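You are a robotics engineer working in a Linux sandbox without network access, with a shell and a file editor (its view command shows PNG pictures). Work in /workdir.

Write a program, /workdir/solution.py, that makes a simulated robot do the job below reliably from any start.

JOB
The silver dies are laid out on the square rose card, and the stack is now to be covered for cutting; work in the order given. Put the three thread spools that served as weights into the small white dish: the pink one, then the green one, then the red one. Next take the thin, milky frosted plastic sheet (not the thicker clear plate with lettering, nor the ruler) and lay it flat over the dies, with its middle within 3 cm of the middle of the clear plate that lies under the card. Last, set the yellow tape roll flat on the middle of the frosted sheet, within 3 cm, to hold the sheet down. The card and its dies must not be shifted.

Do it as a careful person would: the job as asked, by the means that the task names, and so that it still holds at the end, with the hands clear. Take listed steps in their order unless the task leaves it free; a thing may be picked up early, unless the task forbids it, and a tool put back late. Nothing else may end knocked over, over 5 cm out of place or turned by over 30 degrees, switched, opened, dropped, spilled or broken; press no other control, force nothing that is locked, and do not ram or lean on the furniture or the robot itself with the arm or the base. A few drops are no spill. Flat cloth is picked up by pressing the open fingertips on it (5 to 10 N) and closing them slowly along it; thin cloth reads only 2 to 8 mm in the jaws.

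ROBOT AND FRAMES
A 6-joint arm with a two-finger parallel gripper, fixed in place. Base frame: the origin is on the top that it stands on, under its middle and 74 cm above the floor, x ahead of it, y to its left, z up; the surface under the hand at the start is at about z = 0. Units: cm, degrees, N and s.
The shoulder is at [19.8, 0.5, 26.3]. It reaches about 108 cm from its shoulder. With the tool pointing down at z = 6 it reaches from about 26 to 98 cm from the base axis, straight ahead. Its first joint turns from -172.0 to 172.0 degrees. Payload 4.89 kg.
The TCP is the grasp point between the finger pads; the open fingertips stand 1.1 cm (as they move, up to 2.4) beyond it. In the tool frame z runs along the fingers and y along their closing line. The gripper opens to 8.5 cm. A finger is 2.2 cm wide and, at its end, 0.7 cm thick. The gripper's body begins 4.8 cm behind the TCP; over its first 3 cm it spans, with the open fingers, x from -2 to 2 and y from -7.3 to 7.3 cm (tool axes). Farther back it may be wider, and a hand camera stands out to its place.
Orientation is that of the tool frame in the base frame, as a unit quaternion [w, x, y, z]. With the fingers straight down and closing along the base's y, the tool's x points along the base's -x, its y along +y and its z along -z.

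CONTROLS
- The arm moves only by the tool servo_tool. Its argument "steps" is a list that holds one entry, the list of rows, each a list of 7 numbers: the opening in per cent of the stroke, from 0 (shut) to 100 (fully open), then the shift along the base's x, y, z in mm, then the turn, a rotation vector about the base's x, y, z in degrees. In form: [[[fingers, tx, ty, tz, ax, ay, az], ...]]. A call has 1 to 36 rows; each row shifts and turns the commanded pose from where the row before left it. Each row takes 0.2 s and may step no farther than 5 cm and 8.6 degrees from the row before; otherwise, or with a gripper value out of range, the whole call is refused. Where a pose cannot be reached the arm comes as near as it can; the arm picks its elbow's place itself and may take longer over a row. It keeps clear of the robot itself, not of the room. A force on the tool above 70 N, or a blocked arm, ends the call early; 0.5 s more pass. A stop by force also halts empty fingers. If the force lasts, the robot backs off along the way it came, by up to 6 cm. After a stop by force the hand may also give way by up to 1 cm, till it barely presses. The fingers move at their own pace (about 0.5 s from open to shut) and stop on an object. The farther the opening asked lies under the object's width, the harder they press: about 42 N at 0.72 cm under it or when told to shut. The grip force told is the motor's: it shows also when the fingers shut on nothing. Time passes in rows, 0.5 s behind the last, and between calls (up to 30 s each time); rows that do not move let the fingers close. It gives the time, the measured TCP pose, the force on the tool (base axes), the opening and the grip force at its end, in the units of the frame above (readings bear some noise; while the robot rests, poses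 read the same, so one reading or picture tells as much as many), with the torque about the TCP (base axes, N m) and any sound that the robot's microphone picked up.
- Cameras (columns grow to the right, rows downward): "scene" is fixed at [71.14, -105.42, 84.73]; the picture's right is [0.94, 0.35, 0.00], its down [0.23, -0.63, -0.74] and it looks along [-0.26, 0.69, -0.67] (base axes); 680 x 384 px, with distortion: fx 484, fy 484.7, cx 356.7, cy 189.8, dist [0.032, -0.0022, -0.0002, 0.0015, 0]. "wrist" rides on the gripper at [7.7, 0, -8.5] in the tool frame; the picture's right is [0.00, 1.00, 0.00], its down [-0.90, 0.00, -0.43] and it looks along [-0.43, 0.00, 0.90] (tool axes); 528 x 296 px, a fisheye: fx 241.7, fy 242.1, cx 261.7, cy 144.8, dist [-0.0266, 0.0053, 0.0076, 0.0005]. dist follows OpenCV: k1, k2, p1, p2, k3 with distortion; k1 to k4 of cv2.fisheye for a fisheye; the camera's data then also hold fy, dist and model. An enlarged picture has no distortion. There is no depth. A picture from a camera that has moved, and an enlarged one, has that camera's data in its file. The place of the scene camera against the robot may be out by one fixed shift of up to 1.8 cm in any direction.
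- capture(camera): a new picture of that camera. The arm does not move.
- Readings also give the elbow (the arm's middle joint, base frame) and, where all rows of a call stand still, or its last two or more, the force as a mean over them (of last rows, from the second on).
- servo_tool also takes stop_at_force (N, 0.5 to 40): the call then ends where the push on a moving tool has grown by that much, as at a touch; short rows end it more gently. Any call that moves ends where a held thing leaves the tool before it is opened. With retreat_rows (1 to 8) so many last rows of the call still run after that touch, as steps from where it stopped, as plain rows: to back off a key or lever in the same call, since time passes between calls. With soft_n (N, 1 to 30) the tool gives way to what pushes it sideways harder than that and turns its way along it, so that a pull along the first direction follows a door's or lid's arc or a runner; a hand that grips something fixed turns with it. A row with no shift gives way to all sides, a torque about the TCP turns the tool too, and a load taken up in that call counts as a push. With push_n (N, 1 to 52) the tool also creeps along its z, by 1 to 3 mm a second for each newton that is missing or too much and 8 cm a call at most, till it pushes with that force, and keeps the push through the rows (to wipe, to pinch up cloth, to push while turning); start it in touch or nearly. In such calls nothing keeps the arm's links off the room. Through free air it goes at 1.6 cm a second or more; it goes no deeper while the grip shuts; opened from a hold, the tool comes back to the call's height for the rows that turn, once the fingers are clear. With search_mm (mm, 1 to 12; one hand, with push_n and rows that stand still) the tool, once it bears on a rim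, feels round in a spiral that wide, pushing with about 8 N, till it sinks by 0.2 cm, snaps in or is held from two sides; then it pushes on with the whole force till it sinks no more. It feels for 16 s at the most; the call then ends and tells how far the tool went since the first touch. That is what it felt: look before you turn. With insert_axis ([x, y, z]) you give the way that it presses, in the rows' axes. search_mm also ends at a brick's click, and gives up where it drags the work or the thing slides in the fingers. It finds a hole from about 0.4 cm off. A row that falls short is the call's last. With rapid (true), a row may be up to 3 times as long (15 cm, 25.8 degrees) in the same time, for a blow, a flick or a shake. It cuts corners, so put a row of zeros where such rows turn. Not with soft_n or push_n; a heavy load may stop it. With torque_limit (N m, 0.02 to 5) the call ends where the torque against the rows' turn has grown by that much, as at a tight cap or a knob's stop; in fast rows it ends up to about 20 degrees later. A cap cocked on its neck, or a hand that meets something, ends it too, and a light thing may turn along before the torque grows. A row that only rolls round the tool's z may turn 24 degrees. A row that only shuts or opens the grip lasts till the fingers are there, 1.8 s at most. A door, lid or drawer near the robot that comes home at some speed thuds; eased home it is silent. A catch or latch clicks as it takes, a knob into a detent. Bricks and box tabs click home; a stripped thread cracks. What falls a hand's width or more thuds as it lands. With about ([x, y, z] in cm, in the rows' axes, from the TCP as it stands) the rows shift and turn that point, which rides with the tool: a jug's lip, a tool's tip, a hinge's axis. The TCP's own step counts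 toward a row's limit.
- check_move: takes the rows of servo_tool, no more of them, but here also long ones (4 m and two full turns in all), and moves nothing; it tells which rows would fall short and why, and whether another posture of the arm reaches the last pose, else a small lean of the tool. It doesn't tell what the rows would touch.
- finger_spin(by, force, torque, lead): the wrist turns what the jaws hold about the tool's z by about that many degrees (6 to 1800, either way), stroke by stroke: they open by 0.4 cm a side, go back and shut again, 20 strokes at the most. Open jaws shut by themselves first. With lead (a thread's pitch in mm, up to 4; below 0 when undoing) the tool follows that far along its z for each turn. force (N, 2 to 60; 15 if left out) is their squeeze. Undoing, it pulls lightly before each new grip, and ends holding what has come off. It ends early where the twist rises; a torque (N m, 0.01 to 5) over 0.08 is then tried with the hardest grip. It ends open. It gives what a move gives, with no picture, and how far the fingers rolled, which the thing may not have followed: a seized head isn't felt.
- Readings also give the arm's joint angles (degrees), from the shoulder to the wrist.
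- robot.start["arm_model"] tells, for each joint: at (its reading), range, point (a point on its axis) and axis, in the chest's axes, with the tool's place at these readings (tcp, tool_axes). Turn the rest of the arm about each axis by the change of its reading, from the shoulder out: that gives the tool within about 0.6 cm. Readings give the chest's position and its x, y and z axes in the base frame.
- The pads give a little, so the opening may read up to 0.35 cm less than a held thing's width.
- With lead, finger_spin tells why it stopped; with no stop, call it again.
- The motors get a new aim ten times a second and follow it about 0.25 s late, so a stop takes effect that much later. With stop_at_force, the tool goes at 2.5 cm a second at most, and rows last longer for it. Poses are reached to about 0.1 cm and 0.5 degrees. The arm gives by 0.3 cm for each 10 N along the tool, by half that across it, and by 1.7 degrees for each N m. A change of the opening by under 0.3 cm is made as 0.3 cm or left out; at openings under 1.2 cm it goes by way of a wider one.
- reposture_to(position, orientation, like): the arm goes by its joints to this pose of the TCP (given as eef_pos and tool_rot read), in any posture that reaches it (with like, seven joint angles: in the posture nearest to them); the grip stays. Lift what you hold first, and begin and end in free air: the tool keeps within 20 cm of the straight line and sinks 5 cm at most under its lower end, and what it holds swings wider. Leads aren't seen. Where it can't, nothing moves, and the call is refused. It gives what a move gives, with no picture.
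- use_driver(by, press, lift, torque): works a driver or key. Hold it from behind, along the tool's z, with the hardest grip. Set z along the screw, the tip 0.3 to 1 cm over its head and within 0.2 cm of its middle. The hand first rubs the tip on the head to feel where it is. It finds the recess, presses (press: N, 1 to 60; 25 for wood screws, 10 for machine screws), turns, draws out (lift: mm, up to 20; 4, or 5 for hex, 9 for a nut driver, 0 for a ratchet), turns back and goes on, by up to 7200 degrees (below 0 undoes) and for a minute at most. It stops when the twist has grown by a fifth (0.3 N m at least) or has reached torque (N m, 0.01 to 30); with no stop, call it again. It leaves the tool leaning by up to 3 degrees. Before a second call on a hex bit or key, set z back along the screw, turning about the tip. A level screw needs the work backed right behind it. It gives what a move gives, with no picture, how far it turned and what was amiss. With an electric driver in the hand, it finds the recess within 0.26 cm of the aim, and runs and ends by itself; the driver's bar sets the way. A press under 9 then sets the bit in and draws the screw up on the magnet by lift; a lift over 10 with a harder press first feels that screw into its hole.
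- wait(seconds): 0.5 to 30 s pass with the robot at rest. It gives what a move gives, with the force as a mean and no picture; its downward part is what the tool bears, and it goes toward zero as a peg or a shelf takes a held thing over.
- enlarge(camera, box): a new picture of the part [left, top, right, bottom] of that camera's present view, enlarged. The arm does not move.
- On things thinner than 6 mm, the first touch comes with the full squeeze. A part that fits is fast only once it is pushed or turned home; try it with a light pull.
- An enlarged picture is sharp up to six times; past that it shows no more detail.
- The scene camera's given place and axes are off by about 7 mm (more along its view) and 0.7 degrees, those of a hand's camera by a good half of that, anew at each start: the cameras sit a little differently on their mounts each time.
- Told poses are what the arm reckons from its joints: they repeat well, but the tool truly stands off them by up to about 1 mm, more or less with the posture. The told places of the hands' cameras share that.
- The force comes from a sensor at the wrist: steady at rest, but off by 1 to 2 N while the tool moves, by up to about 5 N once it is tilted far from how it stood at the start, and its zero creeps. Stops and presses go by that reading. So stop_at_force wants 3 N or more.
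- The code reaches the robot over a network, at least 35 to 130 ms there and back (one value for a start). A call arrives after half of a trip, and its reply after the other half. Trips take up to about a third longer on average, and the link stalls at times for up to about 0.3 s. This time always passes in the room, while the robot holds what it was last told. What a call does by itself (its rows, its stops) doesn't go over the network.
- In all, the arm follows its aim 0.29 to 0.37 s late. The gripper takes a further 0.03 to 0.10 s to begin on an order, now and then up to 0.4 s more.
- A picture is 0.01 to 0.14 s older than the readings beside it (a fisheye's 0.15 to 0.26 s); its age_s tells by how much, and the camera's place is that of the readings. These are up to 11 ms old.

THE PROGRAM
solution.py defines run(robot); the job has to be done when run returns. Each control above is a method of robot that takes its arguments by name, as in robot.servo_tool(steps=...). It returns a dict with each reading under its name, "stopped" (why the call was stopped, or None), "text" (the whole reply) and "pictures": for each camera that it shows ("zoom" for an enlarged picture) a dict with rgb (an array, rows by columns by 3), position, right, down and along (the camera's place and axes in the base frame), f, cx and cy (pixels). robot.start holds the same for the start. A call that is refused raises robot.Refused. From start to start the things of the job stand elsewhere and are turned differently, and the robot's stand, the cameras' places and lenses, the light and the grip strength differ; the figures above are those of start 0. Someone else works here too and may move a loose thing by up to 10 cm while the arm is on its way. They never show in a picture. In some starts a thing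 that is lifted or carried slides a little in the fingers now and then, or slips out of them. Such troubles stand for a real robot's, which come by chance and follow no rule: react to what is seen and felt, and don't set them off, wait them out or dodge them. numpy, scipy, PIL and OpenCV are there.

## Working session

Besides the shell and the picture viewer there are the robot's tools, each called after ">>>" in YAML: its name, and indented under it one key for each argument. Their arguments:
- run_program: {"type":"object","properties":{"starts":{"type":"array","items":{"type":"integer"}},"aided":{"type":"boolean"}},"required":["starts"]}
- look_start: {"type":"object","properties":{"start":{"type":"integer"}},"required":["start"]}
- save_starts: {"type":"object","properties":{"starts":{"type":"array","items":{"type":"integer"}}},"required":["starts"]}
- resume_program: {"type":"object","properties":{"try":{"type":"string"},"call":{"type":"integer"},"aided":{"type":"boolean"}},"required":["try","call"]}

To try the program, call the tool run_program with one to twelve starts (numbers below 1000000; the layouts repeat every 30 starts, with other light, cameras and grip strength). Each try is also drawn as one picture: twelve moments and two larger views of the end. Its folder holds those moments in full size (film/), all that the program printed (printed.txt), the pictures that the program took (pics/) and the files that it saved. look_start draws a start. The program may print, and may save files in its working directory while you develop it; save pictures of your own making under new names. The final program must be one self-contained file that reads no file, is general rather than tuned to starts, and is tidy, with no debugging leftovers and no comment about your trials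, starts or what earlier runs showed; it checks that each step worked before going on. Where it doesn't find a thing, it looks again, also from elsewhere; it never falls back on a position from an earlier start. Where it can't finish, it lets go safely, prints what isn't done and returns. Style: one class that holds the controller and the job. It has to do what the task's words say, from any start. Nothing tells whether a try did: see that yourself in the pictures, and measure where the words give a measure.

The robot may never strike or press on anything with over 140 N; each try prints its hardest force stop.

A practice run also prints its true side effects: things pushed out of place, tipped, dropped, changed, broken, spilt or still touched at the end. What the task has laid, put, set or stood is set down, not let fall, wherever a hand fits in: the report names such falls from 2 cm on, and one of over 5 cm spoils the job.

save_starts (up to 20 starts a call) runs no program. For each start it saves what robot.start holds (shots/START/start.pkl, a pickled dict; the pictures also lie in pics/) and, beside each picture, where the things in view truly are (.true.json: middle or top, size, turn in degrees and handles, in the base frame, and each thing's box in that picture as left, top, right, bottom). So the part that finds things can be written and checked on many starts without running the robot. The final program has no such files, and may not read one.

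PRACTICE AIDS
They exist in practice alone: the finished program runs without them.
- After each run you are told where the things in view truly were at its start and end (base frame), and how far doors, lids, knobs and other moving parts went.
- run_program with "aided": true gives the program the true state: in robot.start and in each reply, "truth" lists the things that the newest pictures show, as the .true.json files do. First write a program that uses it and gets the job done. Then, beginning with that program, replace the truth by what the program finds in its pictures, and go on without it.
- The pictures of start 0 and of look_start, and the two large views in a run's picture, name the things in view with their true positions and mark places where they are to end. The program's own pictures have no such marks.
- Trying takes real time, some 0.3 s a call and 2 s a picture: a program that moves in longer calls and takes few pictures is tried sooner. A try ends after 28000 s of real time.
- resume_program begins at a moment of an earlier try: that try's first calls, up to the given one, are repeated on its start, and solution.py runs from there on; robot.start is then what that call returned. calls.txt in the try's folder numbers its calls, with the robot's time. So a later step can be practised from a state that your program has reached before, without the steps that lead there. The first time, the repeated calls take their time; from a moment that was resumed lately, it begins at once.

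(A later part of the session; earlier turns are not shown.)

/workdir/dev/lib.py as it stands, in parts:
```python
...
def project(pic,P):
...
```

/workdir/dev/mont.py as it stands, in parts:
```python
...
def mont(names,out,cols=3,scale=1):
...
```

>>> run_program:
  starts: [14,15,16,17,18,19,20,21,22,23,24,25]
  aided: true

```text
start 14: the program ran to its end; ended at 157 s after 87 calls; force stops 0; side effects: none; picture: runs/013_start14/film.png
truly, at the start (base frame, cm): thread spool middle [57.7, -48.3, 2.8], turned 0.0 degrees; small white dish middle [72.7, -1.0, 1.8], turned -121.0 degrees; thread spool middle [64.1, -50.7, 2.8], turned 0.0 degrees; thread spool middle [61.3, -41.0, 2.8], turned 0.0 degrees; frosted plastic shim middle [17.6, -61.0, 0.0], turned 38.0 degrees; stack of plate, topper and dies top [59.9, -48.2, 0.7], turned -1.0 degrees; washi tape roll middle [85.3, -35.0, 0.8], turned 144.0 degrees; clear grid ruler middle [22.6, -36.5, 0.1], turned 113.0 degrees; smooth top plate middle [-10.5, -58.5, 0.2], turned 89.0 degrees
truly, at the end (base frame, cm): thread spool middle [74.2, -0.2, 2.9], turned 19.0 degrees; small white dish middle [72.7, -1.0, 1.8], turned -121.0 degrees; thread spool middle [72.7, -2.7, 2.9], turned 49.0 degrees; thread spool middle [71.3, -0.2, 2.9], turned -11.0 degrees; frosted plastic shim middle [60.0, -47.9, 0.7], turned 1.0 degrees; stack of plate, topper and dies top [59.9, -48.2, 0.7], turned -1.0 degrees; washi tape roll middle [60.1, -47.9, 1.5], turned 144.0 degrees; pink rose topper card middle [59.9, -46.1, 0.6], turned -2.0 degrees; rose spray die middle [57.9, -48.0, 0.6], turned -2.0 degrees; scored cutting plate middle [59.9, -48.2, 0.4], turned -1.0 degrees; rosebud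 die middle [64.8, -45.8, 0.6], turned -2.0 degrees; rose and bud die middle [63.8, -50.6, 0.6], turned -2.0 degrees; pink silicone mat middle [58.7, -44.2, 0.1], turned 0.0 degrees; brown non-stick liner middle [56.6, -47.6, 0.0], turned 0.0 degrees; single rose die middle [61.4, -41.0, 0.6], turned -2.0 degrees; leaf trio die middle [65.6, -42.4, 0.6], turned -3.0 degrees

start 15: the program ran to its end; ended at 159 s after 87 calls; force stops 0; side effects: none; picture: runs/013_start15/film.png
truly, at the start (base frame, cm): thread spool middle [67.7, -48.3, 2.8], turned 0.0 degrees; small white dish middle [92.6, -20.5, 1.8], turned 99.0 degrees; thread spool middle [74.1, -50.7, 2.8], turned 0.0 degrees; thread spool middle [71.3, -41.0, 2.8], turned 0.0 degrees; frosted plastic shim middle [27.6, -61.0, 0.0], turned 38.0 degrees; stack of plate, topper and dies top [69.9, -48.2, 0.7], turned -1.0 degrees; washi tape roll middle [93.3, -41.6, 0.8], turned 156.0 degrees; blue ball stylus middle [55.8, -20.6, 0.5], turned 3.0 degrees; clear grid ruler middle [32.6, -36.5, 0.1], turned 113.0 degrees; double rose die middle [65.7, -42.2, 0.6], turned -2.0 degrees; single rose die middle [71.4, -41.0, 0.6], turned -2.0 degrees; pink silicone mat middle [68.7, -44.2, 0.1], turned 0.0 degrees
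truly, at the end (base frame, cm): thread spool middle [94.3, -20.0, 2.9], turned 3.0 degrees; small white dish middle [92.7, -20.5, 1.8], turned 98.0 degrees; thread spool middle [92.6, -22.2, 2.9], turned 47.0 degrees; thread spool middle [91.3, -19.4, 2.9], turned -22.0 degrees; frosted plastic shim middle [69.4, -48.0, 0.7], turned -1.0 degrees; stack of plate, topper and dies top [69.9, -48.2, 0.7], turned -1.0 degrees; washi tape roll middle [69.4, -48.0, 1.5], turned 156.0 degrees; rose spray die middle [67.9, -48.1, 0.6], turned -2.0 degrees; pink rose topper card middle [69.9, -46.1, 0.6], turned -2.0 degrees; scored cutting plate middle [69.9, -48.2, 0.4], turned -1.0 degrees; brown non-stick liner middle [66.6, -47.6, 0.0], turned 0.0 degrees; rose and bud die middle [73.8, -50.6, 0.6], turned -2.0 degrees; rosebud die middle [74.8, -45.8, 0.6], turned -2.0 degrees; pink silicone mat middle [68.7, -44.2, 0.1], turned 0.0 degrees; double rose die middle [65.7, -42.2, 0.6], turned -2.0 degrees; single rose die middle [71.4, -41.1, 0.6], turned -2.0 degrees

start 16: the program ran to its end; ended at 158 s after 87 calls; force stops 0; side effects: none; picture: runs/013_start16/film.png
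truly, at the start (base frame, cm): thread spool middle [62.7, -48.3, 2.8], turned 0.0 degrees; small white dish middle [82.4, -9.2, 1.8], turned 133.0 degrees; thread spool middle [69.1, -50.7, 2.8], turned 0.0 degrees; thread spool middle [66.3, -41.0, 2.8], turned 0.0 degrees; frosted plastic shim middle [22.6, -61.0, 0.0], turned 38.0 degrees; stack of plate, topper and dies top [64.9, -48.2, 0.7], turned -1.0 degrees; washi tape roll middle [94.1, -54.5, 0.8], turned -126.0 degrees; blue ball stylus middle [50.8, -20.6, 0.5], turned 3.0 degrees
truly, at the end (base frame, cm): thread spool middle [84.0, -8.6, 2.9], turned 13.0 degrees; small white dish middle [82.4, -9.2, 1.8], turned 133.0 degrees; thread spool middle [82.3, -10.8, 2.9], turned 45.0 degrees; thread spool middle [81.1, -8.3, 2.9], turned -17.0 degrees; frosted plastic shim middle [64.6, -48.1, 0.7], turned -2.0 degrees; stack of plate, topper and dies top [64.9, -48.2, 0.7], turned -1.0 degrees; washi tape roll middle [64.5, -48.1, 1.5], turned -126.0 degrees; rose spray die middle [62.9, -48.1, 0.6], turned -2.0 degrees; pink rose topper card middle [64.9, -46.1, 0.6], turned -2.0 degrees; scored cutting plate middle [64.9, -48.2, 0.4], turned -1.0 degrees; brown non-stick liner middle [61.6, -47.6, 0.0], turned 0.0 degrees; pink silicone mat middle [63.7, -44.2, 0.1], turned 0.0 degrees; rosebud die middle [69.8, -45.8, 0.6], turned -2.0 degrees; rose and bud die middle [68.8, -50.6, 0.6], turned -2.0 degrees; double rose die middle [60.7, -42.2, 0.6], turned -2.0 degrees; single rose die middle [66.4, -40.9, 0.6], turned -2.0 degrees

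start 17: the program ran to its end; ended at 160 s after 87 calls; force stops 0; side effects: none; picture: runs/013_start17/film.png
truly, at the start (base frame, cm): thread spool middle [57.7, -48.3, 2.8], turned 0.0 degrees; small white dish middle [75.5, 2.0, 1.8], turned -111.0 degrees; thread spool middle [64.1, -50.7, 2.8], turned 0.0 degrees; thread spool middle [61.3, -41.0, 2.8], turned 0.0 degrees; frosted plastic shim middle [17.6, -61.0, 0.0], turned 38.0 degrees; stack of plate, topper and dies top [59.9, -48.2, 0.7], turned -1.0 degrees; washi tape roll middle [86.1, -36.2, 0.8], turned 127.0 degrees; clear grid ruler middle [22.6, -36.5, 0.1], turned 113.0 degrees; low-tack tape piece middle [54.1, -40.5, 0.6], turned 0.0 degrees; double rose die middle [55.7, -42.2, 0.6], turned -2.0 degrees; brown non-stick liner middle [56.6, -47.6, 0.0], turned 0.0 degrees; rose spray die middle [57.9, -48.0, 0.6], turned -2.0 degrees; pink silicone mat middle [58.7, -44.2, 0.1], turned 0.0 degrees; blue ball stylus middle [45.8, -20.6, 0.5], turned 3.0 degrees; pink rose topper card middle [59.9, -46.1, 0.6], turned -2.0 degrees; scored cutting plate middle [59.9, -48.2, 0.4], turned -1.0 degrees
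truly, at the end (base frame, cm): thread spool middle [77.0, 2.9, 2.9], turned 21.0 degrees; small white dish middle [75.5, 2.0, 1.8], turned -111.0 degrees; thread spool middle [75.6, 0.4, 2.9], turned 53.0 degrees; thread spool middle [74.1, 2.9, 2.9], turned -9.0 degrees; frosted plastic shim middle [59.7, -48.0, 0.7], turned -1.0 degrees; stack of plate, topper and dies top [59.9, -48.2, 0.7], turned -1.0 degrees; washi tape roll middle [59.8, -48.0, 1.5], turned 127.0 degrees; rose spray die middle [57.9, -48.0, 0.6], turned -2.0 degrees; pink rose topper card middle [59.9, -46.1, 0.6], turned -2.0 degrees; scored cutting plate middle [59.9, -48.2, 0.4], turned -1.0 degrees; rose and bud die middle [63.9, -50.6, 0.6], turned -2.0 degrees; rosebud die middle [64.8, -45.8, 0.6], turned -2.0 degrees; pink silicone mat middle [58.7, -44.2, 0.1], turned 0.0 degrees; brown non-stick liner middle [56.6, -47.6, 0.0], turned 0.0 degrees; single rose die middle [61.4, -40.9, 0.6], turned -2.0 degrees; double rose die middle [55.7, -42.2, 0.6], turned -2.0 degrees

start 18: the program ran to its end; ended at 166 s after 87 calls; force stops 0; side effects: none; picture: runs/013_start18/film.png
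truly, at the start (base frame, cm): thread spool middle [62.7, -48.3, 2.8], turned 0.0 degrees; small white dish middle [70.8, -2.1, 1.8], turned -63.0 degrees; thread spool middle [69.1, -50.7, 2.8], turned 0.0 degrees; thread spool middle [66.3, -41.0, 2.8], turned 0.0 degrees; frosted plastic shim middle [22.6, -61.0, 0.0], turned 38.0 degrees; stack of plate, topper and dies top [64.9, -48.2, 0.7], turned -1.0 degrees; washi tape roll middle [93.1, -39.0, 0.8], turned 136.0 degrees; smooth top plate middle [-5.5, -58.5, 0.2], turned 89.0 degrees; clear grid ruler middle [27.6, -36.5, 0.1], turned 113.0 degrees; cutter pause button middle [-19.4, -38.8, 11.9], slid to -0.0 (shut 0.0, open 0.2)
truly, at the end (base frame, cm): thread spool middle [72.3, -1.4, 2.9], turned 18.0 degrees; small white dish middle [70.8, -2.1, 1.8], turned -63.0 degrees; thread spool middle [70.8, -3.8, 2.9], turned 48.0 degrees; thread spool middle [69.4, -1.3, 2.9], turned -12.0 degrees; frosted plastic shim middle [64.7, -48.1, 0.7], turned -1.0 degrees; stack of plate, topper and dies top [64.9, -48.2, 0.7], turned -1.0 degrees; washi tape roll middle [64.7, -48.0, 1.5], turned 135.0 degrees; rose spray die middle [62.9, -48.0, 0.6], turned -2.0 degrees; pink rose topper card middle [64.9, -46.1, 0.6], turned -2.0 degrees; scored cutting plate middle [64.9, -48.2, 0.4], turned -1.0 degrees; rose and bud die middle [68.8, -50.6, 0.6], turned -2.0 degrees; rosebud die middle [69.8, -45.8, 0.6], turned -2.0 degrees; pink silicone mat middle [63.7, -44.2, 0.1], turned 0.0 degrees; brown non-stick liner middle [61.6, -47.6, 0.0], turned 0.0 degrees; single rose die middle [66.4, -41.1, 0.6], turned -2.0 degrees; double rose die middle [60.7, -42.2, 0.6], turned -2.0 degrees
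truly, parts that move: cutter pause button slides from 0 (shut) to 2 (open) mm: -0 at the start, -0 to -0 on the way, -0 at the end

start 19: the program ran to its end; ended at 162 s after 87 calls; force stops 0; side effects: none; picture: runs/013_start19/film.png
truly, at the start (base frame, cm): thread spool middle [62.7, -48.3, 2.8], turned 0.0 degrees; small white dish middle [69.1, -14.4, 1.8], turned 149.0 degrees; thread spool middle [69.1, -50.7, 2.8], turned 0.0 degrees; thread spool middle [66.3, -41.0, 2.8], turned 0.0 degrees; frosted plastic shim middle [22.6, -61.0, 0.0], turned 38.0 degrees; stack of plate, topper and dies top [64.9, -48.2, 0.7], turned -1.0 degrees; washi tape roll middle [92.0, -55.4, 0.8], turned -140.0 degrees; blue ball stylus middle [50.8, -20.6, 0.5], turned 3.0 degrees
truly, at the end (base frame, cm): thread spool middle [70.8, -14.0, 2.9], turned 8.0 degrees; small white dish middle [69.1, -14.4, 1.8], turned 149.0 degrees; thread spool middle [68.8, -16.1, 2.9], turned 38.0 degrees; thread spool middle [67.9, -13.3, 2.9], turned -23.0 degrees; frosted plastic shim middle [65.1, -48.1, 0.7], turned 0.0 degrees; stack of plate, topper and dies top [64.9, -48.2, 0.7], turned -1.0 degrees; washi tape roll middle [88.5, -62.8, 0.8], turned -129.0 degrees; blue ball stylus middle [50.8, -20.6, 0.5], turned 3.0 degrees; low-tack tape piece middle [59.1, -40.5, 0.6], turned 0.0 degrees; clear grid ruler middle [27.6, -36.5, 0.1], turned 113.0 degrees; double rose die middle [60.7, -42.2, 0.6], turned -2.0 degrees; single rose die middle [66.4, -41.0, 0.6], turned -2.0 degrees; pink silicone mat middle [63.7, -44.2, 0.1], turned 0.0 degrees; brown non-stick liner middle [61.6, -47.6, 0.0], turned 0.0 degrees; pink rose topper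 card middle [64.9, -46.1, 0.6], turned -2.0 degrees; rose spray die middle [62.9, -48.0, 0.6], turned -2.0 degrees

start 20: the program ran to its end; ended at 171 s after 87 calls; force stops 0; side effects: none; picture: runs/013_start20/film.png
truly, at the start (base frame, cm): thread spool middle [62.7, -48.3, 2.8], turned 0.0 degrees; small white dish middle [71.1, -3.0, 1.8], turned 59.0 degrees; thread spool middle [69.1, -50.7, 2.8], turned 0.0 degrees; thread spool middle [66.3, -41.0, 2.8], turned 0.0 degrees; frosted plastic shim middle [22.6, -61.0, 0.0], turned 38.0 degrees; stack of plate, topper and dies top [64.9, -48.2, 0.7], turned -1.0 degrees; washi tape roll middle [89.2, -43.9, 0.8], turned -124.0 degrees; blue ball stylus middle [50.8, -20.6, 0.5], turned 3.0 degrees; low-tack tape piece middle [59.1, -40.5, 0.6], turned 0.0 degrees; double rose die middle [60.7, -42.2, 0.6], turned -2.0 degrees; single rose die middle [66.4, -41.0, 0.6], turned -2.0 degrees; clear grid ruler middle [27.6, -36.5, 0.1], turned 113.0 degrees; pink silicone mat middle [63.7, -44.2, 0.1], turned 0.0 degrees; leaf trio die middle [70.7, -42.4, 0.6], turned 0.0 degrees; pink rose topper card middle [64.9, -46.1, 0.6], turned -2.0 degrees; brown non-stick liner middle [61.6, -47.6, 0.0], turned 0.0 degrees
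truly, at the end (base frame, cm): thread spool middle [72.6, -2.2, 2.9], turned 17.0 degrees; small white dish middle [71.1, -3.0, 1.8], turned 59.0 degrees; thread spool middle [71.1, -4.6, 2.9], turned 48.0 degrees; thread spool middle [69.7, -2.1, 2.9], turned -6.0 degrees; frosted plastic shim middle [65.4, -48.3, 0.7], turned -2.0 degrees; stack of plate, topper and dies top [64.9, -48.2, 0.7], turned -1.0 degrees; washi tape roll middle [65.4, -48.3, 1.5], turned -124.0 degrees; pink rose topper card middle [64.9, -46.1, 0.6], turned -2.0 degrees; rose spray die middle [62.9, -48.0, 0.6], turned -2.0 degrees; scored cutting plate middle [64.9, -48.2, 0.4], turned -1.0 degrees; rose and bud die middle [68.8, -50.6, 0.6], turned -2.0 degrees; rosebud die middle [69.8, -45.8, 0.6], turned -2.0 degrees; pink silicone mat middle [63.7, -44.2, 0.1], turned 0.0 degrees; brown non-stick liner middle [61.6, -47.6, 0.0], turned 0.0 degrees; single rose die middle [66.4, -40.9, 0.6], turned -2.0 degrees; leaf trio die middle [70.7, -42.4, 0.6], turned -1.0 degrees

start 21: the program ran to its end; ended at 161 s after 87 calls; force stops 0; side effects: none; picture: runs/013_start21/film.png
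truly, at the start (base frame, cm): thread spool middle [57.7, -48.3, 2.8], turned 0.0 degrees; small white dish middle [88.4, -23.3, 1.8], turned -77.0 degrees; thread spool middle [64.1, -50.7, 2.8], turned 0.0 degrees; thread spool middle [61.3, -41.0, 2.8], turned 0.0 degrees; frosted plastic shim middle [17.6, -61.0, 0.0], turned 38.0 degrees; stack of plate, topper and dies top [59.9, -48.2, 0.7], turned -1.0 degrees; washi tape roll middle [84.3, -49.4, 0.8], turned 167.0 degrees; blue ball stylus middle [45.8, -20.6, 0.5], turned 3.0 degrees; low-tack tape piece middle [54.1, -40.5, 0.6], turned 0.0 degrees; double rose die middle [55.7, -42.2, 0.6], turned -2.0 degrees; single rose die middle [61.4, -41.0, 0.6], turned -2.0 degrees; pink silicone mat middle [58.7, -44.2, 0.1], turned 0.0 degrees; leaf trio die middle [65.7, -42.4, 0.6], turned 0.0 degrees; pink rose topper card middle [59.9, -46.1, 0.6], turned -2.0 degrees; brown non-stick liner middle [56.6, -47.6, 0.0], turned 0.0 degrees; rose spray die middle [57.9, -48.0, 0.6], turned -2.0 degrees
truly, at the end (base frame, cm): thread spool middle [90.1, -22.8, 2.9], turned 5.0 degrees; small white dish middle [88.4, -23.3, 1.8], turned -77.0 degrees; thread spool middle [88.0, -24.8, 2.9], turned 35.0 degrees; thread spool middle [87.3, -22.1, 2.9], turned -26.0 degrees; frosted plastic shim middle [59.6, -48.2, 0.7], turned -1.0 degrees; stack of plate, topper and dies top [59.9, -48.2, 0.7], turned -1.0 degrees; washi tape roll middle [59.6, -48.2, 1.5], turned 167.0 degrees; rose spray die middle [57.9, -48.0, 0.6], turned -2.0 degrees; pink rose topper card middle [59.9, -46.1, 0.6], turned -2.0 degrees; scored cutting plate middle [59.9, -48.2, 0.4], turned -1.0 degrees; rose and bud die middle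 [63.8, -50.6, 0.6], turned -2.0 degrees; rosebud die middle [64.8, -45.8, 0.6], turned -2.0 degrees; brown non-stick liner middle [56.6, -47.6, 0.0], turned 0.0 degrees; pink silicone mat middle [58.7, -44.2, 0.1], turned 0.0 degrees; double rose die middle [55.7, -42.2, 0.6], turned -2.0 degrees; single rose die middle [61.4, -40.9, 0.6], turned -2.0 degrees

start 22: the program ran to its end; ended at 162 s after 87 calls; force stops 0; side effects: none; picture: runs/013_start22/film.png
truly, at the start (base frame, cm): thread spool middle [62.7, -48.3, 2.8], turned 0.0 degrees; small white dish middle [64.8, -14.6, 1.8], turned 176.0 degrees; thread spool middle [69.1, -50.7, 2.8], turned 0.0 degrees; thread spool middle [66.3, -41.0, 2.8], turned 0.0 degrees; frosted plastic shim middle [22.6, -61.0, 0.0], turned 38.0 degrees; stack of plate, topper and dies top [64.9, -48.2, 0.7], turned -1.0 degrees; washi tape roll middle [92.0, -41.5, 0.8], turned -79.0 degrees; blue ball stylus middle [50.8, -20.6, 0.5], turned 3.0 degrees
truly, at the end (base frame, cm): thread spool middle [66.5, -14.1, 2.9], turned 6.0 degrees; small white dish middle [64.8, -14.6, 1.8], turned 176.0 degrees; thread spool middle [64.5, -16.1, 2.9], turned 36.0 degrees; thread spool middle [63.6, -13.5, 2.9], turned -24.0 degrees; frosted plastic shim middle [65.1, -48.0, 0.7], turned 0.0 degrees; stack of plate, topper and dies top [64.9, -48.2, 0.7], turned -1.0 degrees; washi tape roll middle [65.1, -47.9, 1.5], turned -80.0 degrees; pink rose topper card middle [64.9, -46.1, 0.6], turned -2.0 degrees; rose spray die middle [62.9, -48.0, 0.6], turned -2.0 degrees; scored cutting plate middle [64.9, -48.2, 0.4], turned -1.0 degrees; rose and bud die middle [68.9, -50.6, 0.6],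 turned -2.0 degrees; rosebud die middle [69.8, -45.8, 0.6], turned -2.0 degrees; pink silicone mat middle [63.7, -44.2, 0.1], turned 0.0 degrees; brown non-stick liner middle [61.6, -47.6, 0.0], turned 0.0 degrees; single rose die middle [66.4, -41.1, 0.6], turned -2.0 degrees; leaf trio die middle [70.6, -42.4, 0.6], turned -2.0 degrees

start 23: the program ran to its end; ended at 166 s after 87 calls; force stops 0; side effects: none; picture: runs/013_start23/film.png
truly, at the start (base frame, cm): thread spool middle [62.7, -48.3, 2.8], turned 0.0 degrees; small white dish middle [77.2, 1.3, 1.8], turned 76.0 degrees; thread spool middle [69.1, -50.7, 2.8], turned 0.0 degrees; thread spool middle [66.3, -41.0, 2.8], turned 0.0 degrees; frosted plastic shim middle [22.6, -61.0, 0.0], turned 38.0 degrees; stack of plate, topper and dies top [64.9, -48.2, 0.7], turned -1.0 degrees; washi tape roll middle [93.2, -52.3, 0.8], turned -84.0 degrees; clear grid ruler middle [27.6, -36.5, 0.1], turned 113.0 degrees; smooth top plate middle [-5.5, -58.5, 0.2], turned 89.0 degrees; cutter power button middle [-19.4, -42.3, 11.9], slid to -0.0 (shut 0.0, open 0.2); cutter pause button middle [-19.4, -38.8, 11.9], slid to -0.0 (shut 0.0, open 0.2); cutter reverse button middle [-19.4, -35.2, 11.9], slid to -0.0 (shut 0.0, open 0.2); die cutting machine middle [-18.0, -36.5, 6.1], turned 0.0 degrees
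truly, at the end (base frame, cm): thread spool middle [78.7, 2.2, 2.9], turned 24.0 degrees; small white dish middle [77.2, 1.3, 1.8], turned 76.0 degrees; thread spool middle [77.3, -0.3, 2.9], turned 58.0 degrees; thread spool middle [75.8, 2.1, 2.9], turned -3.0 degrees; frosted plastic shim middle [64.8, -48.2, 0.7], turned -1.0 degrees; stack of plate, topper and dies top [64.9, -48.2, 0.7], turned -1.0 degrees; washi tape roll middle [64.9, -48.3, 1.5], turned -85.0 degrees; rose spray die middle [62.9, -48.0, 0.6], turned -2.0 degrees; pink rose topper card middle [64.9, -46.1, 0.6], turned -2.0 degrees; scored cutting plate middle [64.9, -48.2, 0.4], turned -1.0 degrees; brown non-stick liner middle [61.6, -47.6, 0.0], turned 0.0 degrees; rose and bud die middle [68.8, -50.6, 0.6], turned -2.0 degrees; pink silicone mat middle [63.7, -44.2, 0.1], turned 0.0 degrees; rosebud die middle [69.8, -45.8, 0.6], turned -2.0 degrees; double rose die middle [60.7, -42.2, 0.6], turned -2.0 degrees; single rose die middle [66.4, -40.9, 0.6], turned -2.0 degrees
truly, parts that move: cutter power button slides from 0 (shut) to 2 (open) mm: -0 at the start, -0 to -0 on the way, -0 at the end; cutter pause button slides from 0 (shut) to 2 (open) mm: -0 at the start, -0 to -0 on the way, -0 at the end; cutter reverse button slides from 0 (shut) to 2 (open) mm: -0 at the start, -0 to -0 on the way, -0 at the end

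start 24: the program ran to its end; ended at 159 s after 87 calls; force stops 0; side effects: none; picture: runs/013_start24/film.png
truly, at the start (base frame, cm): thread spool middle [62.7, -48.3, 2.8], turned 0.0 degrees; small white dish middle [62.1, -3.8, 1.8], turned -17.0 degrees; thread spool middle [69.1, -50.7, 2.8], turned 0.0 degrees; thread spool middle [66.3, -41.0, 2.8], turned 0.0 degrees; frosted plastic shim middle [22.6, -61.0, 0.0], turned 38.0 degrees; stack of plate, topper and dies top [64.9, -48.2, 0.7], turned -1.0 degrees; washi tape roll middle [88.0, -45.3, 0.8], turned 124.0 degrees; clear grid ruler middle [27.6, -36.5, 0.1], turned 113.0 degrees; cutter power button middle [-19.4, -42.3, 11.9], slid to -0.0 (shut 0.0, open 0.2); cutter pause button middle [-19.4, -38.8, 11.9], slid to -0.0 (shut 0.0, open 0.2); cutter reverse button middle [-19.4, -35.2, 11.9], slid to -0.0 (shut 0.0, open 0.2); smooth top plate middle [-5.5, -58.5, 0.2], turned 89.0 degrees; die cutting machine middle [-18.0, -36.5, 6.1], turned 0.0 degrees
truly, at the end (base frame, cm): thread spool middle [63.7, -3.1, 2.9], turned 16.0 degrees; small white dish middle [62.1, -3.8, 1.8], turned -17.0 degrees; thread spool middle [62.1, -5.4, 2.9], turned 46.0 degrees; thread spool middle [60.8, -3.0, 2.9], turned -13.0 degrees; frosted plastic shim middle [65.0, -48.1, 0.7], turned 0.0 degrees; stack of plate, topper and dies top [64.9, -48.2, 0.7], turned -1.0 degrees; washi tape roll middle [65.0, -48.2, 1.5], turned 125.0 degrees; rose spray die middle [62.9, -48.0, 0.6], turned -2.0 degrees; pink rose topper card middle [64.9, -46.1, 0.6], turned -2.0 degrees; scored cutting plate middle [64.9, -48.2, 0.4], turned -1.0 degrees; rose and bud die middle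 [68.9, -50.6, 0.6], turned -2.0 degrees; rosebud die middle [69.8, -45.8, 0.6], turned -2.0 degrees; pink silicone mat middle [63.7, -44.2, 0.1], turned 0.0 degrees; brown non-stick liner middle [61.6, -47.6, 0.0], turned 0.0 degrees; single rose die middle [66.4, -41.1, 0.6], turned -2.0 degrees; double rose die middle [60.7, -42.2, 0.6], turned -2.0 degrees
truly, parts that move: cutter power button slides from 0 (shut) to 2 (open) mm: -0 at the start, -0 to -0 on the way, -0 at the end; cutter pause button slides from 0 (shut) to 2 (open) mm: -0 at the start, -0 to -0 on the way, -0 at the end; cutter reverse button slides from 0 (shut) to 2 (open) mm: -0 at the start, -0 to -0 on the way, -0 at the end

start 25: the program ran to its end; ended at 168 s after 87 calls; force stops 0; side effects: none; picture: runs/013_start25/film.png
truly, at the start (base frame, cm): thread spool middle [62.7, -48.3, 2.8], turned 0.0 degrees; small white dish middle [93.9, -8.2, 1.8], turned -77.0 degrees; thread spool middle [69.1, -50.7, 2.8], turned 0.0 degrees; thread spool middle [66.3, -41.0, 2.8], turned 0.0 degrees; frosted plastic shim middle [22.6, -61.0, 0.0], turned 38.0 degrees; stack of plate, topper and dies top [64.9, -48.2, 0.7], turned -1.0 degrees; washi tape roll middle [95.8, -47.5, 0.8], turned -90.0 degrees; clear grid ruler middle [27.6, -36.5, 0.1], turned 113.0 degrees; double rose die middle [60.7, -42.2, 0.6], turned -2.0 degrees; brown non-stick liner middle [61.6, -47.6, 0.0], turned 0.0 degrees; blue ball stylus middle [50.8, -20.6, 0.5], turned 3.0 degrees; rose spray die middle [62.9, -48.0, 0.6], turned -2.0 degrees; pink silicone mat middle [63.7, -44.2, 0.1], turned 0.0 degrees; pink rose topper card middle [64.9, -46.1, 0.6], turned -2.0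 degrees; scored cutting plate middle [64.9, -48.2, 0.4], turned -1.0 degrees; single rose die middle [66.4, -41.0, 0.6], turned -2.0 degrees
truly, at the end (base frame, cm): thread spool middle [95.5, -7.4, 2.9], turned 21.0 degrees; small white dish middle [94.0, -8.2, 1.8], turned -78.0 degrees; thread spool middle [94.1, -9.9, 2.9], turned 58.0 degrees; thread spool middle [92.6, -7.3, 2.9], turned -12.0 degrees; frosted plastic shim middle [64.8, -48.2, 0.7], turned 0.0 degrees; stack of plate, topper and dies top [64.9, -48.2, 0.7], turned -1.0 degrees; washi tape roll middle [64.8, -48.1, 1.5], turned -90.0 degrees; rose spray die middle [62.9, -48.0, 0.6], turned -2.0 degrees; pink rose topper card middle [64.9, -46.1, 0.6], turned -2.0 degrees; scored cutting plate middle [64.9, -48.2, 0.4], turned -1.0 degrees; brown non-stick liner middle [61.6, -47.6, 0.0], turned 0.0 degrees; pink silicone mat middle [63.7, -44.2, 0.1], turned 0.0 degrees; rose and bud die middle [68.8, -50.6, 0.6], turned -2.0 degrees; rosebud die middle [69.8, -45.8, 0.6], turned -2.0 degrees; double rose die middle [60.7, -42.2, 0.6], turned -2.0 degrees; single rose die middle [66.4, -41.1, 0.6], turned -2.0 degrees
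```

```bash
cd /workdir/runs; grep -l "left the tool" 013*/log.txt; sed -n '/snap laid/,$p' 013_start19/log.txt | cut -c1-170 | head -40; cat ../shots/0/pics/000_scene.true.json | head -c 2500
```

```text
snap laid t 134.3 p [68.82, -48.2, 24.02] F [-0.5, 0.2, 0.1] gap 8.52 gf 0.0  []
tilt 30 [-42.76  85.87   0.    19.71 134.06  80.17 162.54]
 t 138.8 p [68.81, -48.22, 23.97] F [-0.2, 0.3, 0.3] gap 8.52 gf 0.0  []
 t 142.1 p [89.73, -54.36, 13.05] F [-1.5, 0.3, 0.2] gap 6.84 gf 0.1  []
snap tape0 t 142.1 p [89.73, -54.36, 13.05] F [-1.5, 0.3, 0.2] gap 6.84 gf 0.1  []
 t 143.4 p [91.58, -55.24, 6.64] F [-0.6, 0.2, 0.6] gap 6.84 gf 0.1  []
      MOVED washi tape roll ([90.8, -57.8, 0.8], -134.0, 0) rel [-2.66  2.67  5.21]
 t 145.9 p [91.6, -55.23, 2.57] F [-0.8, -0.2, 0.4] gap 6.84 gf 0.2  []
      MOVED washi tape roll ([88.5, -62.8, 0.8], -129.0, 0) rel [-0.83  8.18  1.57]
grip t 147.6 p [91.6, -55.22, 2.56] F [-0.9, -0.1, 0.4] gap 3.84 gf 0.1  []
 t 149.2 p [91.56, -55.21, 7.65] F [-0.9, 0.1, -0.3] gap 3.84 gf 0.0  []
snap tapeheld t 149.2 p [91.56, -55.21, 7.65] F [-0.9, 0.1, -0.3] gap 3.84 gf 0.0  []
 t 152.4 p [68.16, -40.63, 7.63] F [-1.0, 0.4, 0.1] gap 3.84 gf 0.0  []
 t 154.5 p [44.83, -25.97, 4.61] F [-0.6, -0.2, -0.2] gap 3.84 gf 0.1  []
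 t 159.2 p [44.84, -25.95, 2.58] F [-0.6, 0.1, 0.5] gap 3.84 gf 0.1  []
grip t 160.8 p [44.84, -25.95, 2.58] F [-0.7, 0.4, 0.5] gap 5.92 gf 0.0  []
 t 162.3 p [44.75, -25.85, 16.63] F [-0.3, 0.0, -0.4] gap 5.92 gf 0.1  []
snap end t 162.3 p [44.75, -25.85, 16.63] F [-0.3, 0.0, -0.4] gap 5.92 gf 0.1  []
{"time_s": 0.0, "things": [{"name": "thread spool", "centre": [62.7, -48.3, 2.8], "size": [2.8, 2.8, 4.3], "yaw": 0.0, "tilt": 0, "foot_top_z": [0.7, 5.0], "box": [410, 295, 426, 320]}, {"name": "small white dish", "centre": [66.6, -3.5, 1.8], "size": [11.0, 10.7, 3.6], "yaw": -75.0, "tilt": 0, "foot_top_z": [0.0, 3.7], "box": [455, 160, 499, 191]}, {"name": "thread spool", "centre": [69.1, -50.7, 2.8], "size": [2.8, 2.8, 4.3], "yaw": 0.0, "tilt": 0, "foot_top_z": [0.7, 5.0], "box": [439, 315, 457, 340]}, {"name": "thread spool", "centre": [66.3, -41.0, 2.8], "size": [2.8, 2.8, 4.3], "yaw": 0.0, "tilt": 0, "foot_top_z": [0.7, 5.0], "box": [436, 273, 452, 296]}, {"name": "frosted plastic shim", "centre": [22.6, -61.0, 0.0], "size": [15.5, 22.9, 0.1], "yaw": 38.0, "tilt": 0, "foot_top_z": [0.0, 0.1], "box": [170, 259, 259, 369]}, {"name": "stack of plate, topper and dies", "top": [64.9, -48.2, 0.7], "size": [16.0, 23.4], "yaw": -1.0}, {"name": "washi tape roll", "centre": [88.3, -35.8, 0.8], "size": [4.9, 4.7, 1.5], "yaw": 122.0, "tilt": 0, "foot_top_z": [0.0, 1.5], "box": [541, 289, 569, 314]}, {"name": "clear grid ruler", "centre": [27.6, -36.5, 0.1], "size": [31.8, 3.8, 0.2], "yaw": 113.0, "tilt": 0, "foot_top_z": [0.0, 0.3], "box": [273, 187, 297, 287]}, {"name": "smooth top plate", "centre": [-5.5, -58.5, 0.2], "size": [15.5, 22.9, 0.3], "yaw": 89.0, "tilt": 0, "foot_top_z": [0.0, 0.3], "box": [41, 226, 172, 306]}, {"name": "cutter power button", "centre": [-19.4, -42.3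, 11.9], "handles": [[-19.4, -42.3, 12.2]], "moves": "slides", "axis": [0.0, 0.0, -1.0], "now": -0.0, "shut_open": [0.0, 0.2], "box": [87, 162, 96, 168]}]}
```

```bash
cd /workdir/dev; cat mont.py; python3 mont.py 3 1 ../runs/013_start14/v0 ../runs/013_start15/v1 ../runs/013_start16/v2 ../runs/013_start17/sp0 ../runs/013_start18/dish1 ../runs/013_start19/sheet
```

```text
import pickle,cv2,numpy as np,sys,glob,os
def L(n):
    if n.endswith('.png'): return cv2.imread(n)
    return np.ascontiguousarray(pickle.load(open(n if n.endswith('.pkl') else n+'.pkl','rb'))['rgb'][...,::-1])
def mont(names,out,cols=3,scale=1):
    ims=[L(n) if isinstance(n,str) else n for n in names]
    for i,n in zip(ims,names):
        if isinstance(n,str): cv2.putText(i,'/'.join(n.split('/')[-3:])[-40:],(3,14),0,.45,(0,255,255))
    H=max(i.shape[0] for i in ims); W=max(i.shape[1] for i in ims)
    ims=[np.pad(i,((0,H-i.shape[0]),(0,W-i.shape[1]),(0,0))) for i in ims]
    while len(ims)%cols: ims.append(ims[0]*0)
    m=np.vstack([np.hstack(ims[r:r+cols]) for r in range(0,len(ims),cols)])
    if scale!=1: m=cv2.resize(m,None,fx=scale,fy=scale,interpolation=cv2.INTER_AREA)
    cv2.imwrite(out,m)
if __name__=='__main__':
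    mont(sys.argv[3:],'/workdir/pics/a.png',int(sys.argv[1]),float(sys.argv[2]))
```

View /workdir/pics/a.png

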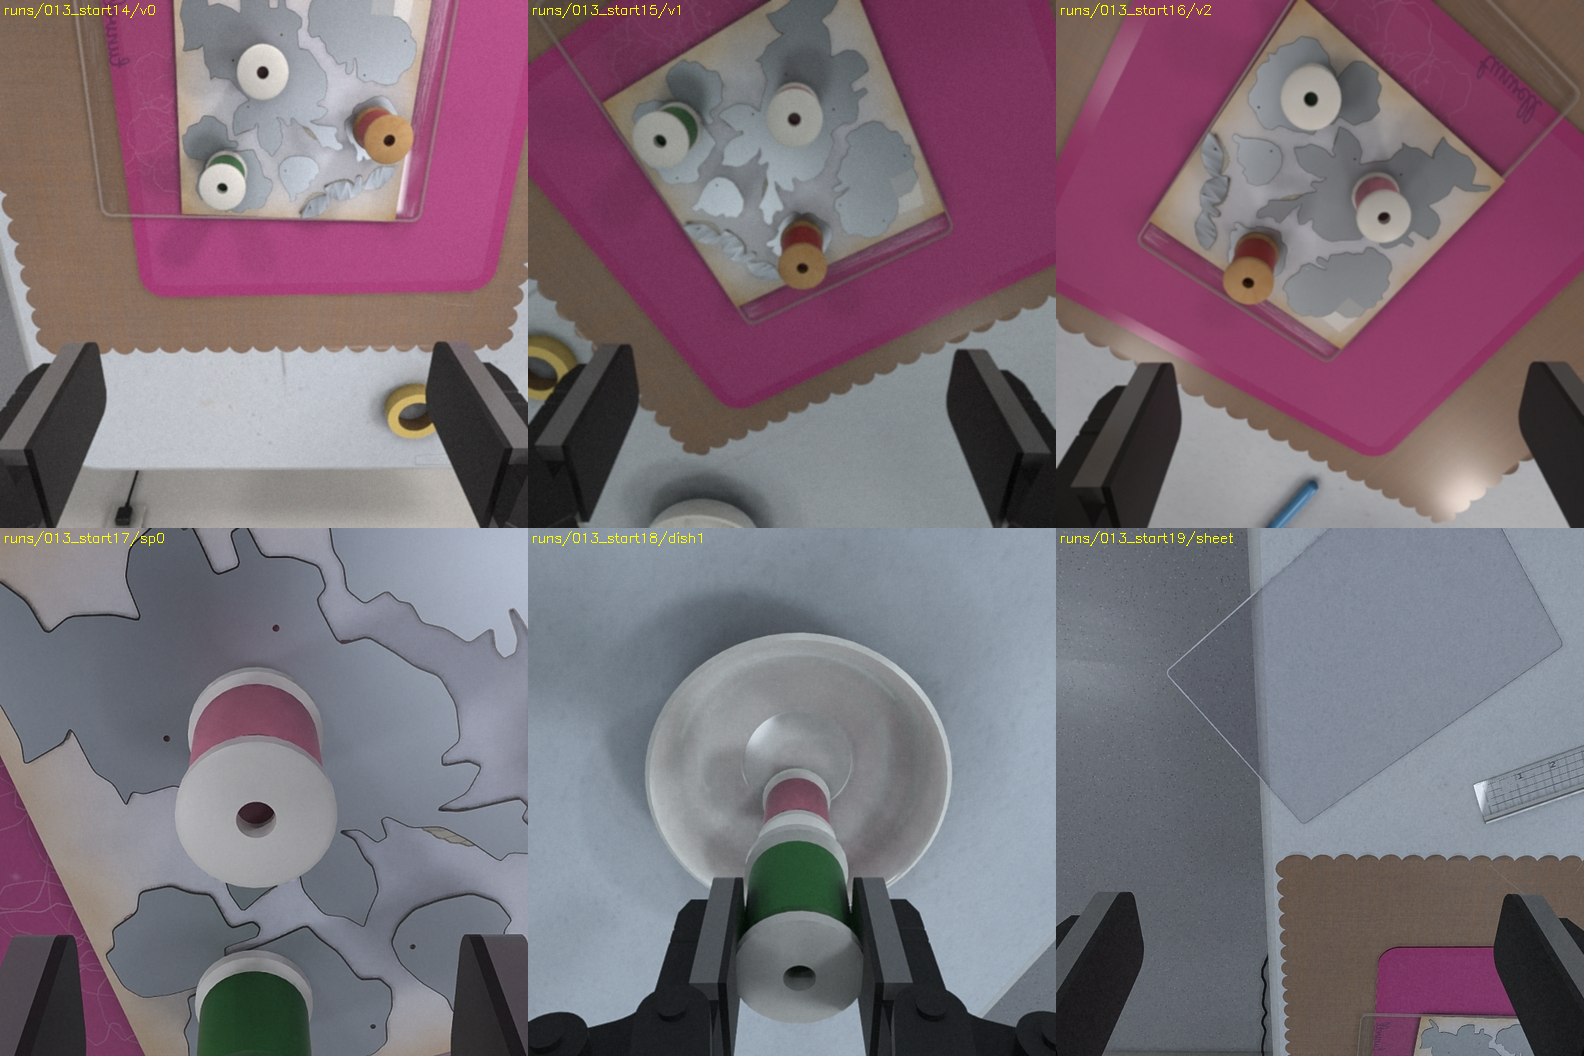

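```bash
cd /workdir/dev; python3 mont.py 3 1 ../runs/013_start14/laid ../runs/012_start12/laid ../runs/012_start8/end ../runs/013_start17/tape0 ../runs/013_start18/tapeheld ../runs/013_start20/dishend
```

```text
(no output)
```

View /workdir/pics/a.png

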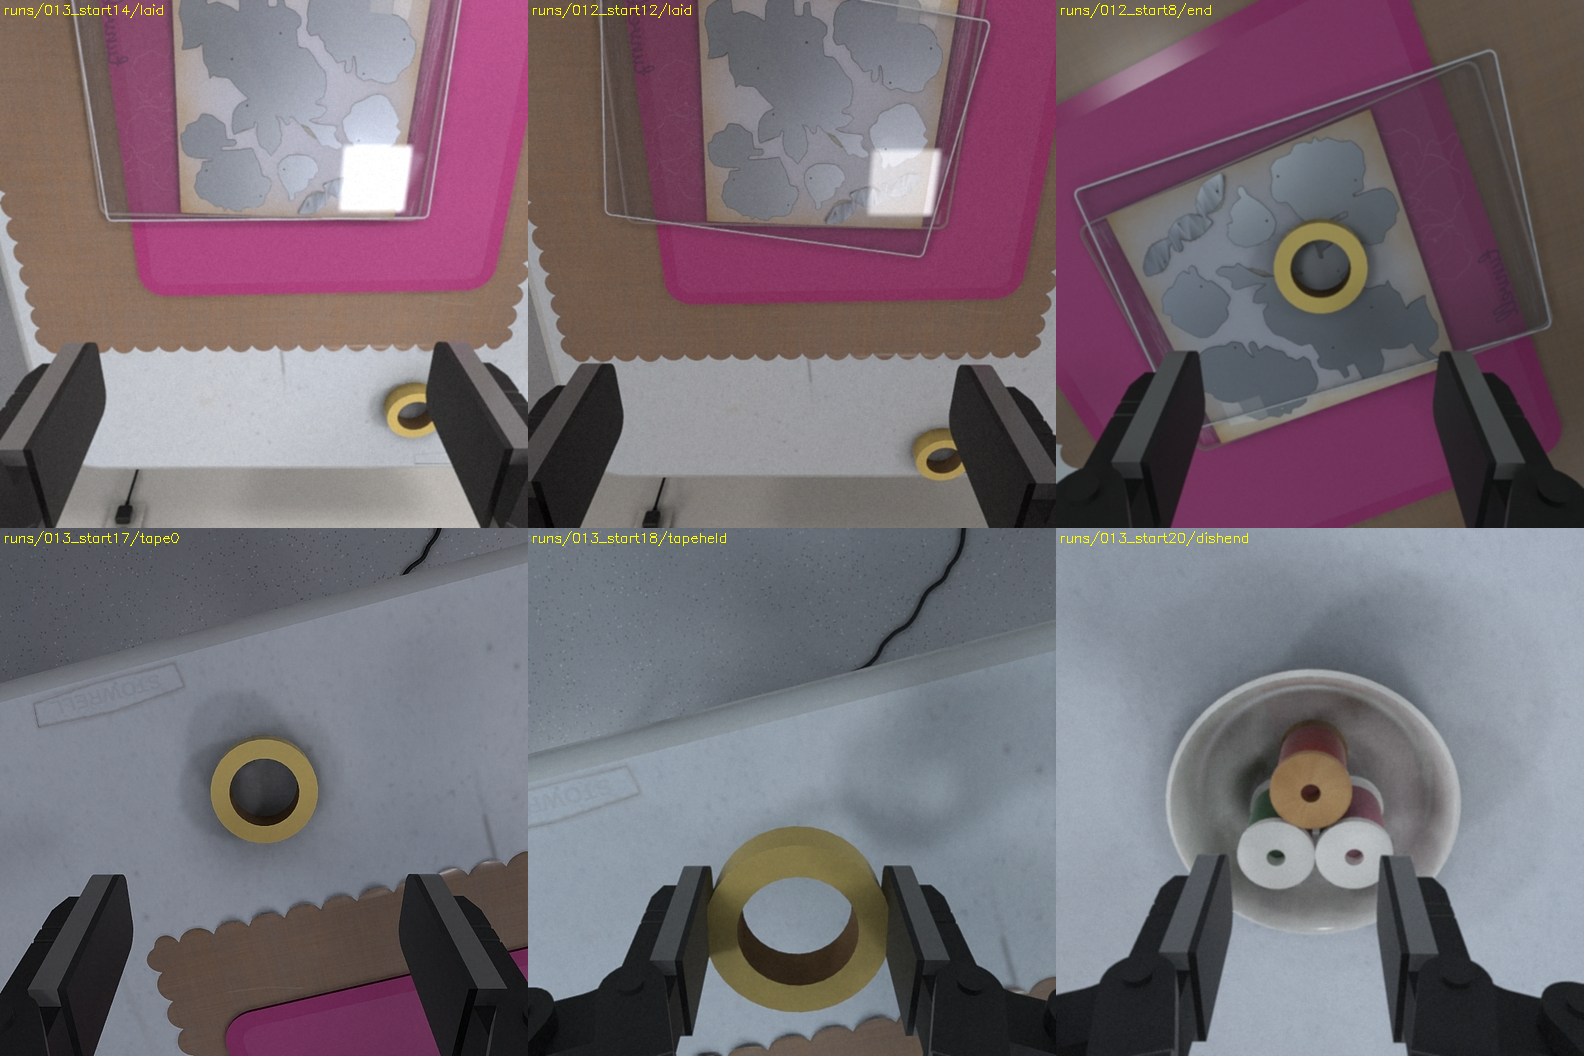

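```bash
mkdir -p /workdir/dev && cd /workdir/dev && cat > per.py <<'E'
import numpy as np, cv2, pickle, glob
from scipy.spatial.transform import Rotation as Rot
from scipy.optimize import least_squares
from lib import project
np.set_printoptions(precision=2, suppress=True, linewidth=160)
def load(run,n): return pickle.load(open(f'{run}/{n}.pkl','rb'))
RUNS=sorted(glob.glob('/workdir/runs/01[123]_start*'))
def tr(pic,name,k=0):
    t=[t for t in pic['truth'] if name in t['name']]
    return t[k] if len(t)>k else None
def top_view(pic,c,half,z,cell):
    n=int(half/cell); a=np.arange(-n,n+1)*cell
    X,Y=np.meshgrid(c[0]+a,c[1]+a); P=np.stack([X,Y,np.full_like(X,z)],-1)
    uv=project(pic,P).astype(np.float32)
    H,W=pic['rgb'].shape[:2]
    ok=(uv[...,0]>1)&(uv[...,0]<W-2)&(uv[...,1]>1)&(uv[...,1]<H-2)&((P-pic['position'])@np.array(pic['along'])>1)
    px=cell*pic['f']/np.linalg.norm(np.r_[c[:2],z]-pic['position'])
    rgb=cv2.GaussianBlur(pic['rgb'].astype(np.float32),(0,0),max(.5,.4*px))
    return cv2.remap(rgb,uv[...,0],uv[...,1],cv2.INTER_LINEAR,borderMode=cv2.BORDER_REPLICATE),ok,P
def field(img,ok,floor=2.5,sm=1.0):
    gx=cv2.Sobel(img,-1,1,0); gy=cv2.Sobel(img,-1,0,1)
    t=np.dstack([(gx*gx-gy*gy).sum(2),(2*gx*gy).sum(2),(gx*gx+gy*gy).sum(2)])
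    t=cv2.GaussianBlur(t,(0,0),sm)
    e=t[...,2]; s=ok/(e+floor**2*np.median(e[ok])+1e-3)
    return (t[...,0]*s).astype(np.float32),(t[...,1]*s).astype(np.float32)
def ring(*rs):
    a=np.linspace(0,2*np.pi,180,endpoint=False)
    return np.vstack([np.c_[r*np.cos(a),r*np.sin(a),a] for r in rs])
def rect(w,l,yaw):
    t=np.linspace(-.48,.48,150); o=np.ones_like(t)
    s=np.vstack([np.c_[sg*w/2*o,t*l,0*o] for sg in(1,-1)]+[np.c_[t*w,sg*l/2*o,np.pi/2*o] for sg in(1,-1)])
    a=np.radians(yaw); R=np.array([[np.cos(a),np.sin(a)],[-np.sin(a),np.cos(a)]])
    return np.c_[s[:,:2]@R,s[:,2]+a]
def correlate(F,shape,cell):
    xy=shape[:,:2]/cell; n=int(np.abs(xy).max())+2; out=0
    for f,w in zip(F,(np.cos(2*shape[:,2]),np.sin(2*shape[:,2]))):
        k=np.zeros((2*n+1,2*n+1),np.float32); i=np.floor(xy).astype(int); r=xy-i
        for dx in(0,1):
            for dy in(0,1):
                np.add.at(k,(i[:,1]+n+dy,i[:,0]+n+dx),w*np.abs(1-dx-r[:,0])*np.abs(1-dy-r[:,1])/len(w))
        out=out+cv2.filter2D(f,-1,k,borderType=cv2.BORDER_CONSTANT)
    return out
E
python3 - <<'E'
from per import *
ims=[]
for run in RUNS[:26:3]:
    pic=load(run,'v1'); s=tr(pic,'stack')['top']
    img,ok,P=top_view(pic,s,10,5.0,.05)
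    F=field(img,ok); sc=correlate(F,ring(1.4,.33),.05)
    ims.append(np.hstack([img[...,::-1],np.dstack([np.clip(sc*300,0,255)]*3)]).astype(np.uint8))
    out=[]
    for k in range(4):
        i=np.unravel_index(sc.argmax(),sc.shape); out.append((round(float(sc[i]),2),P[i][:2]-s[:2])); sc[np.linalg.norm(P-P[i],axis=2)<2]=0
    print(run[-8:],out)
from mont import mont
mont(ims[:6],'/workdir/pics/a.png',2)
E
```

```text
1_start1 [(0.83, array([ 3.9 , -2.35])), (0.8, array([1.25, 7.05])), (0.78, array([-2.3,  0. ])), (0.24, array([0.1 , 5.35]))]
1_start4 [(0.85, array([-2.25,  0.55])), (0.83, array([ 4.05, -1.9 ])), (0.82, array([1.3, 7.7])), (0.25, array([0.2 , 5.85]))]
_start12 [(0.87, array([ 4.35, -2.25])), (0.81, array([-2. ,  0.2])), (0.81, array([1.55, 7.4 ])), (0.23, array([0.4, 5.6]))]
2_start5 [(0.86, array([1.5 , 7.65])), (0.85, array([ 4.3, -2.1])), (0.84, array([-2.15,  0.3 ])), (0.27, array([0.35, 6.  ]))]
2_start8 [(0.9, array([ 4.25, -2.4 ])), (0.87, array([1.4 , 7.45])), (0.85, array([-2.25,  0.05])), (0.27, array([0.3, 5.5]))]
_start15 [(0.79, array([ 3.7 , -2.05])), (0.75, array([1.15, 7.2 ])), (0.74, array([-2.35,  0.3 ])), (0.26, array([-5.65,  0.7 ]))]
_start18 [(0.88, array([ 4.05, -2.  ])), (0.84, array([1.3, 7.5])), (0.81, array([-2.25,  0.35])), (0.25, array([0.15, 5.75]))]
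_start21 [(0.9, array([ 4.05, -2.55])), (0.87, array([1.25, 7.2 ])), (0.86, array([-2.4, -0.1])), (0.28, array([0.1 , 5.55]))]
_start24 [(0.86, array([1.7 , 6.95])), (0.85, array([ 4.6, -3.1])), (0.82, array([-2. , -0.6])), (0.27, array([1.85, 3.35]))]
```

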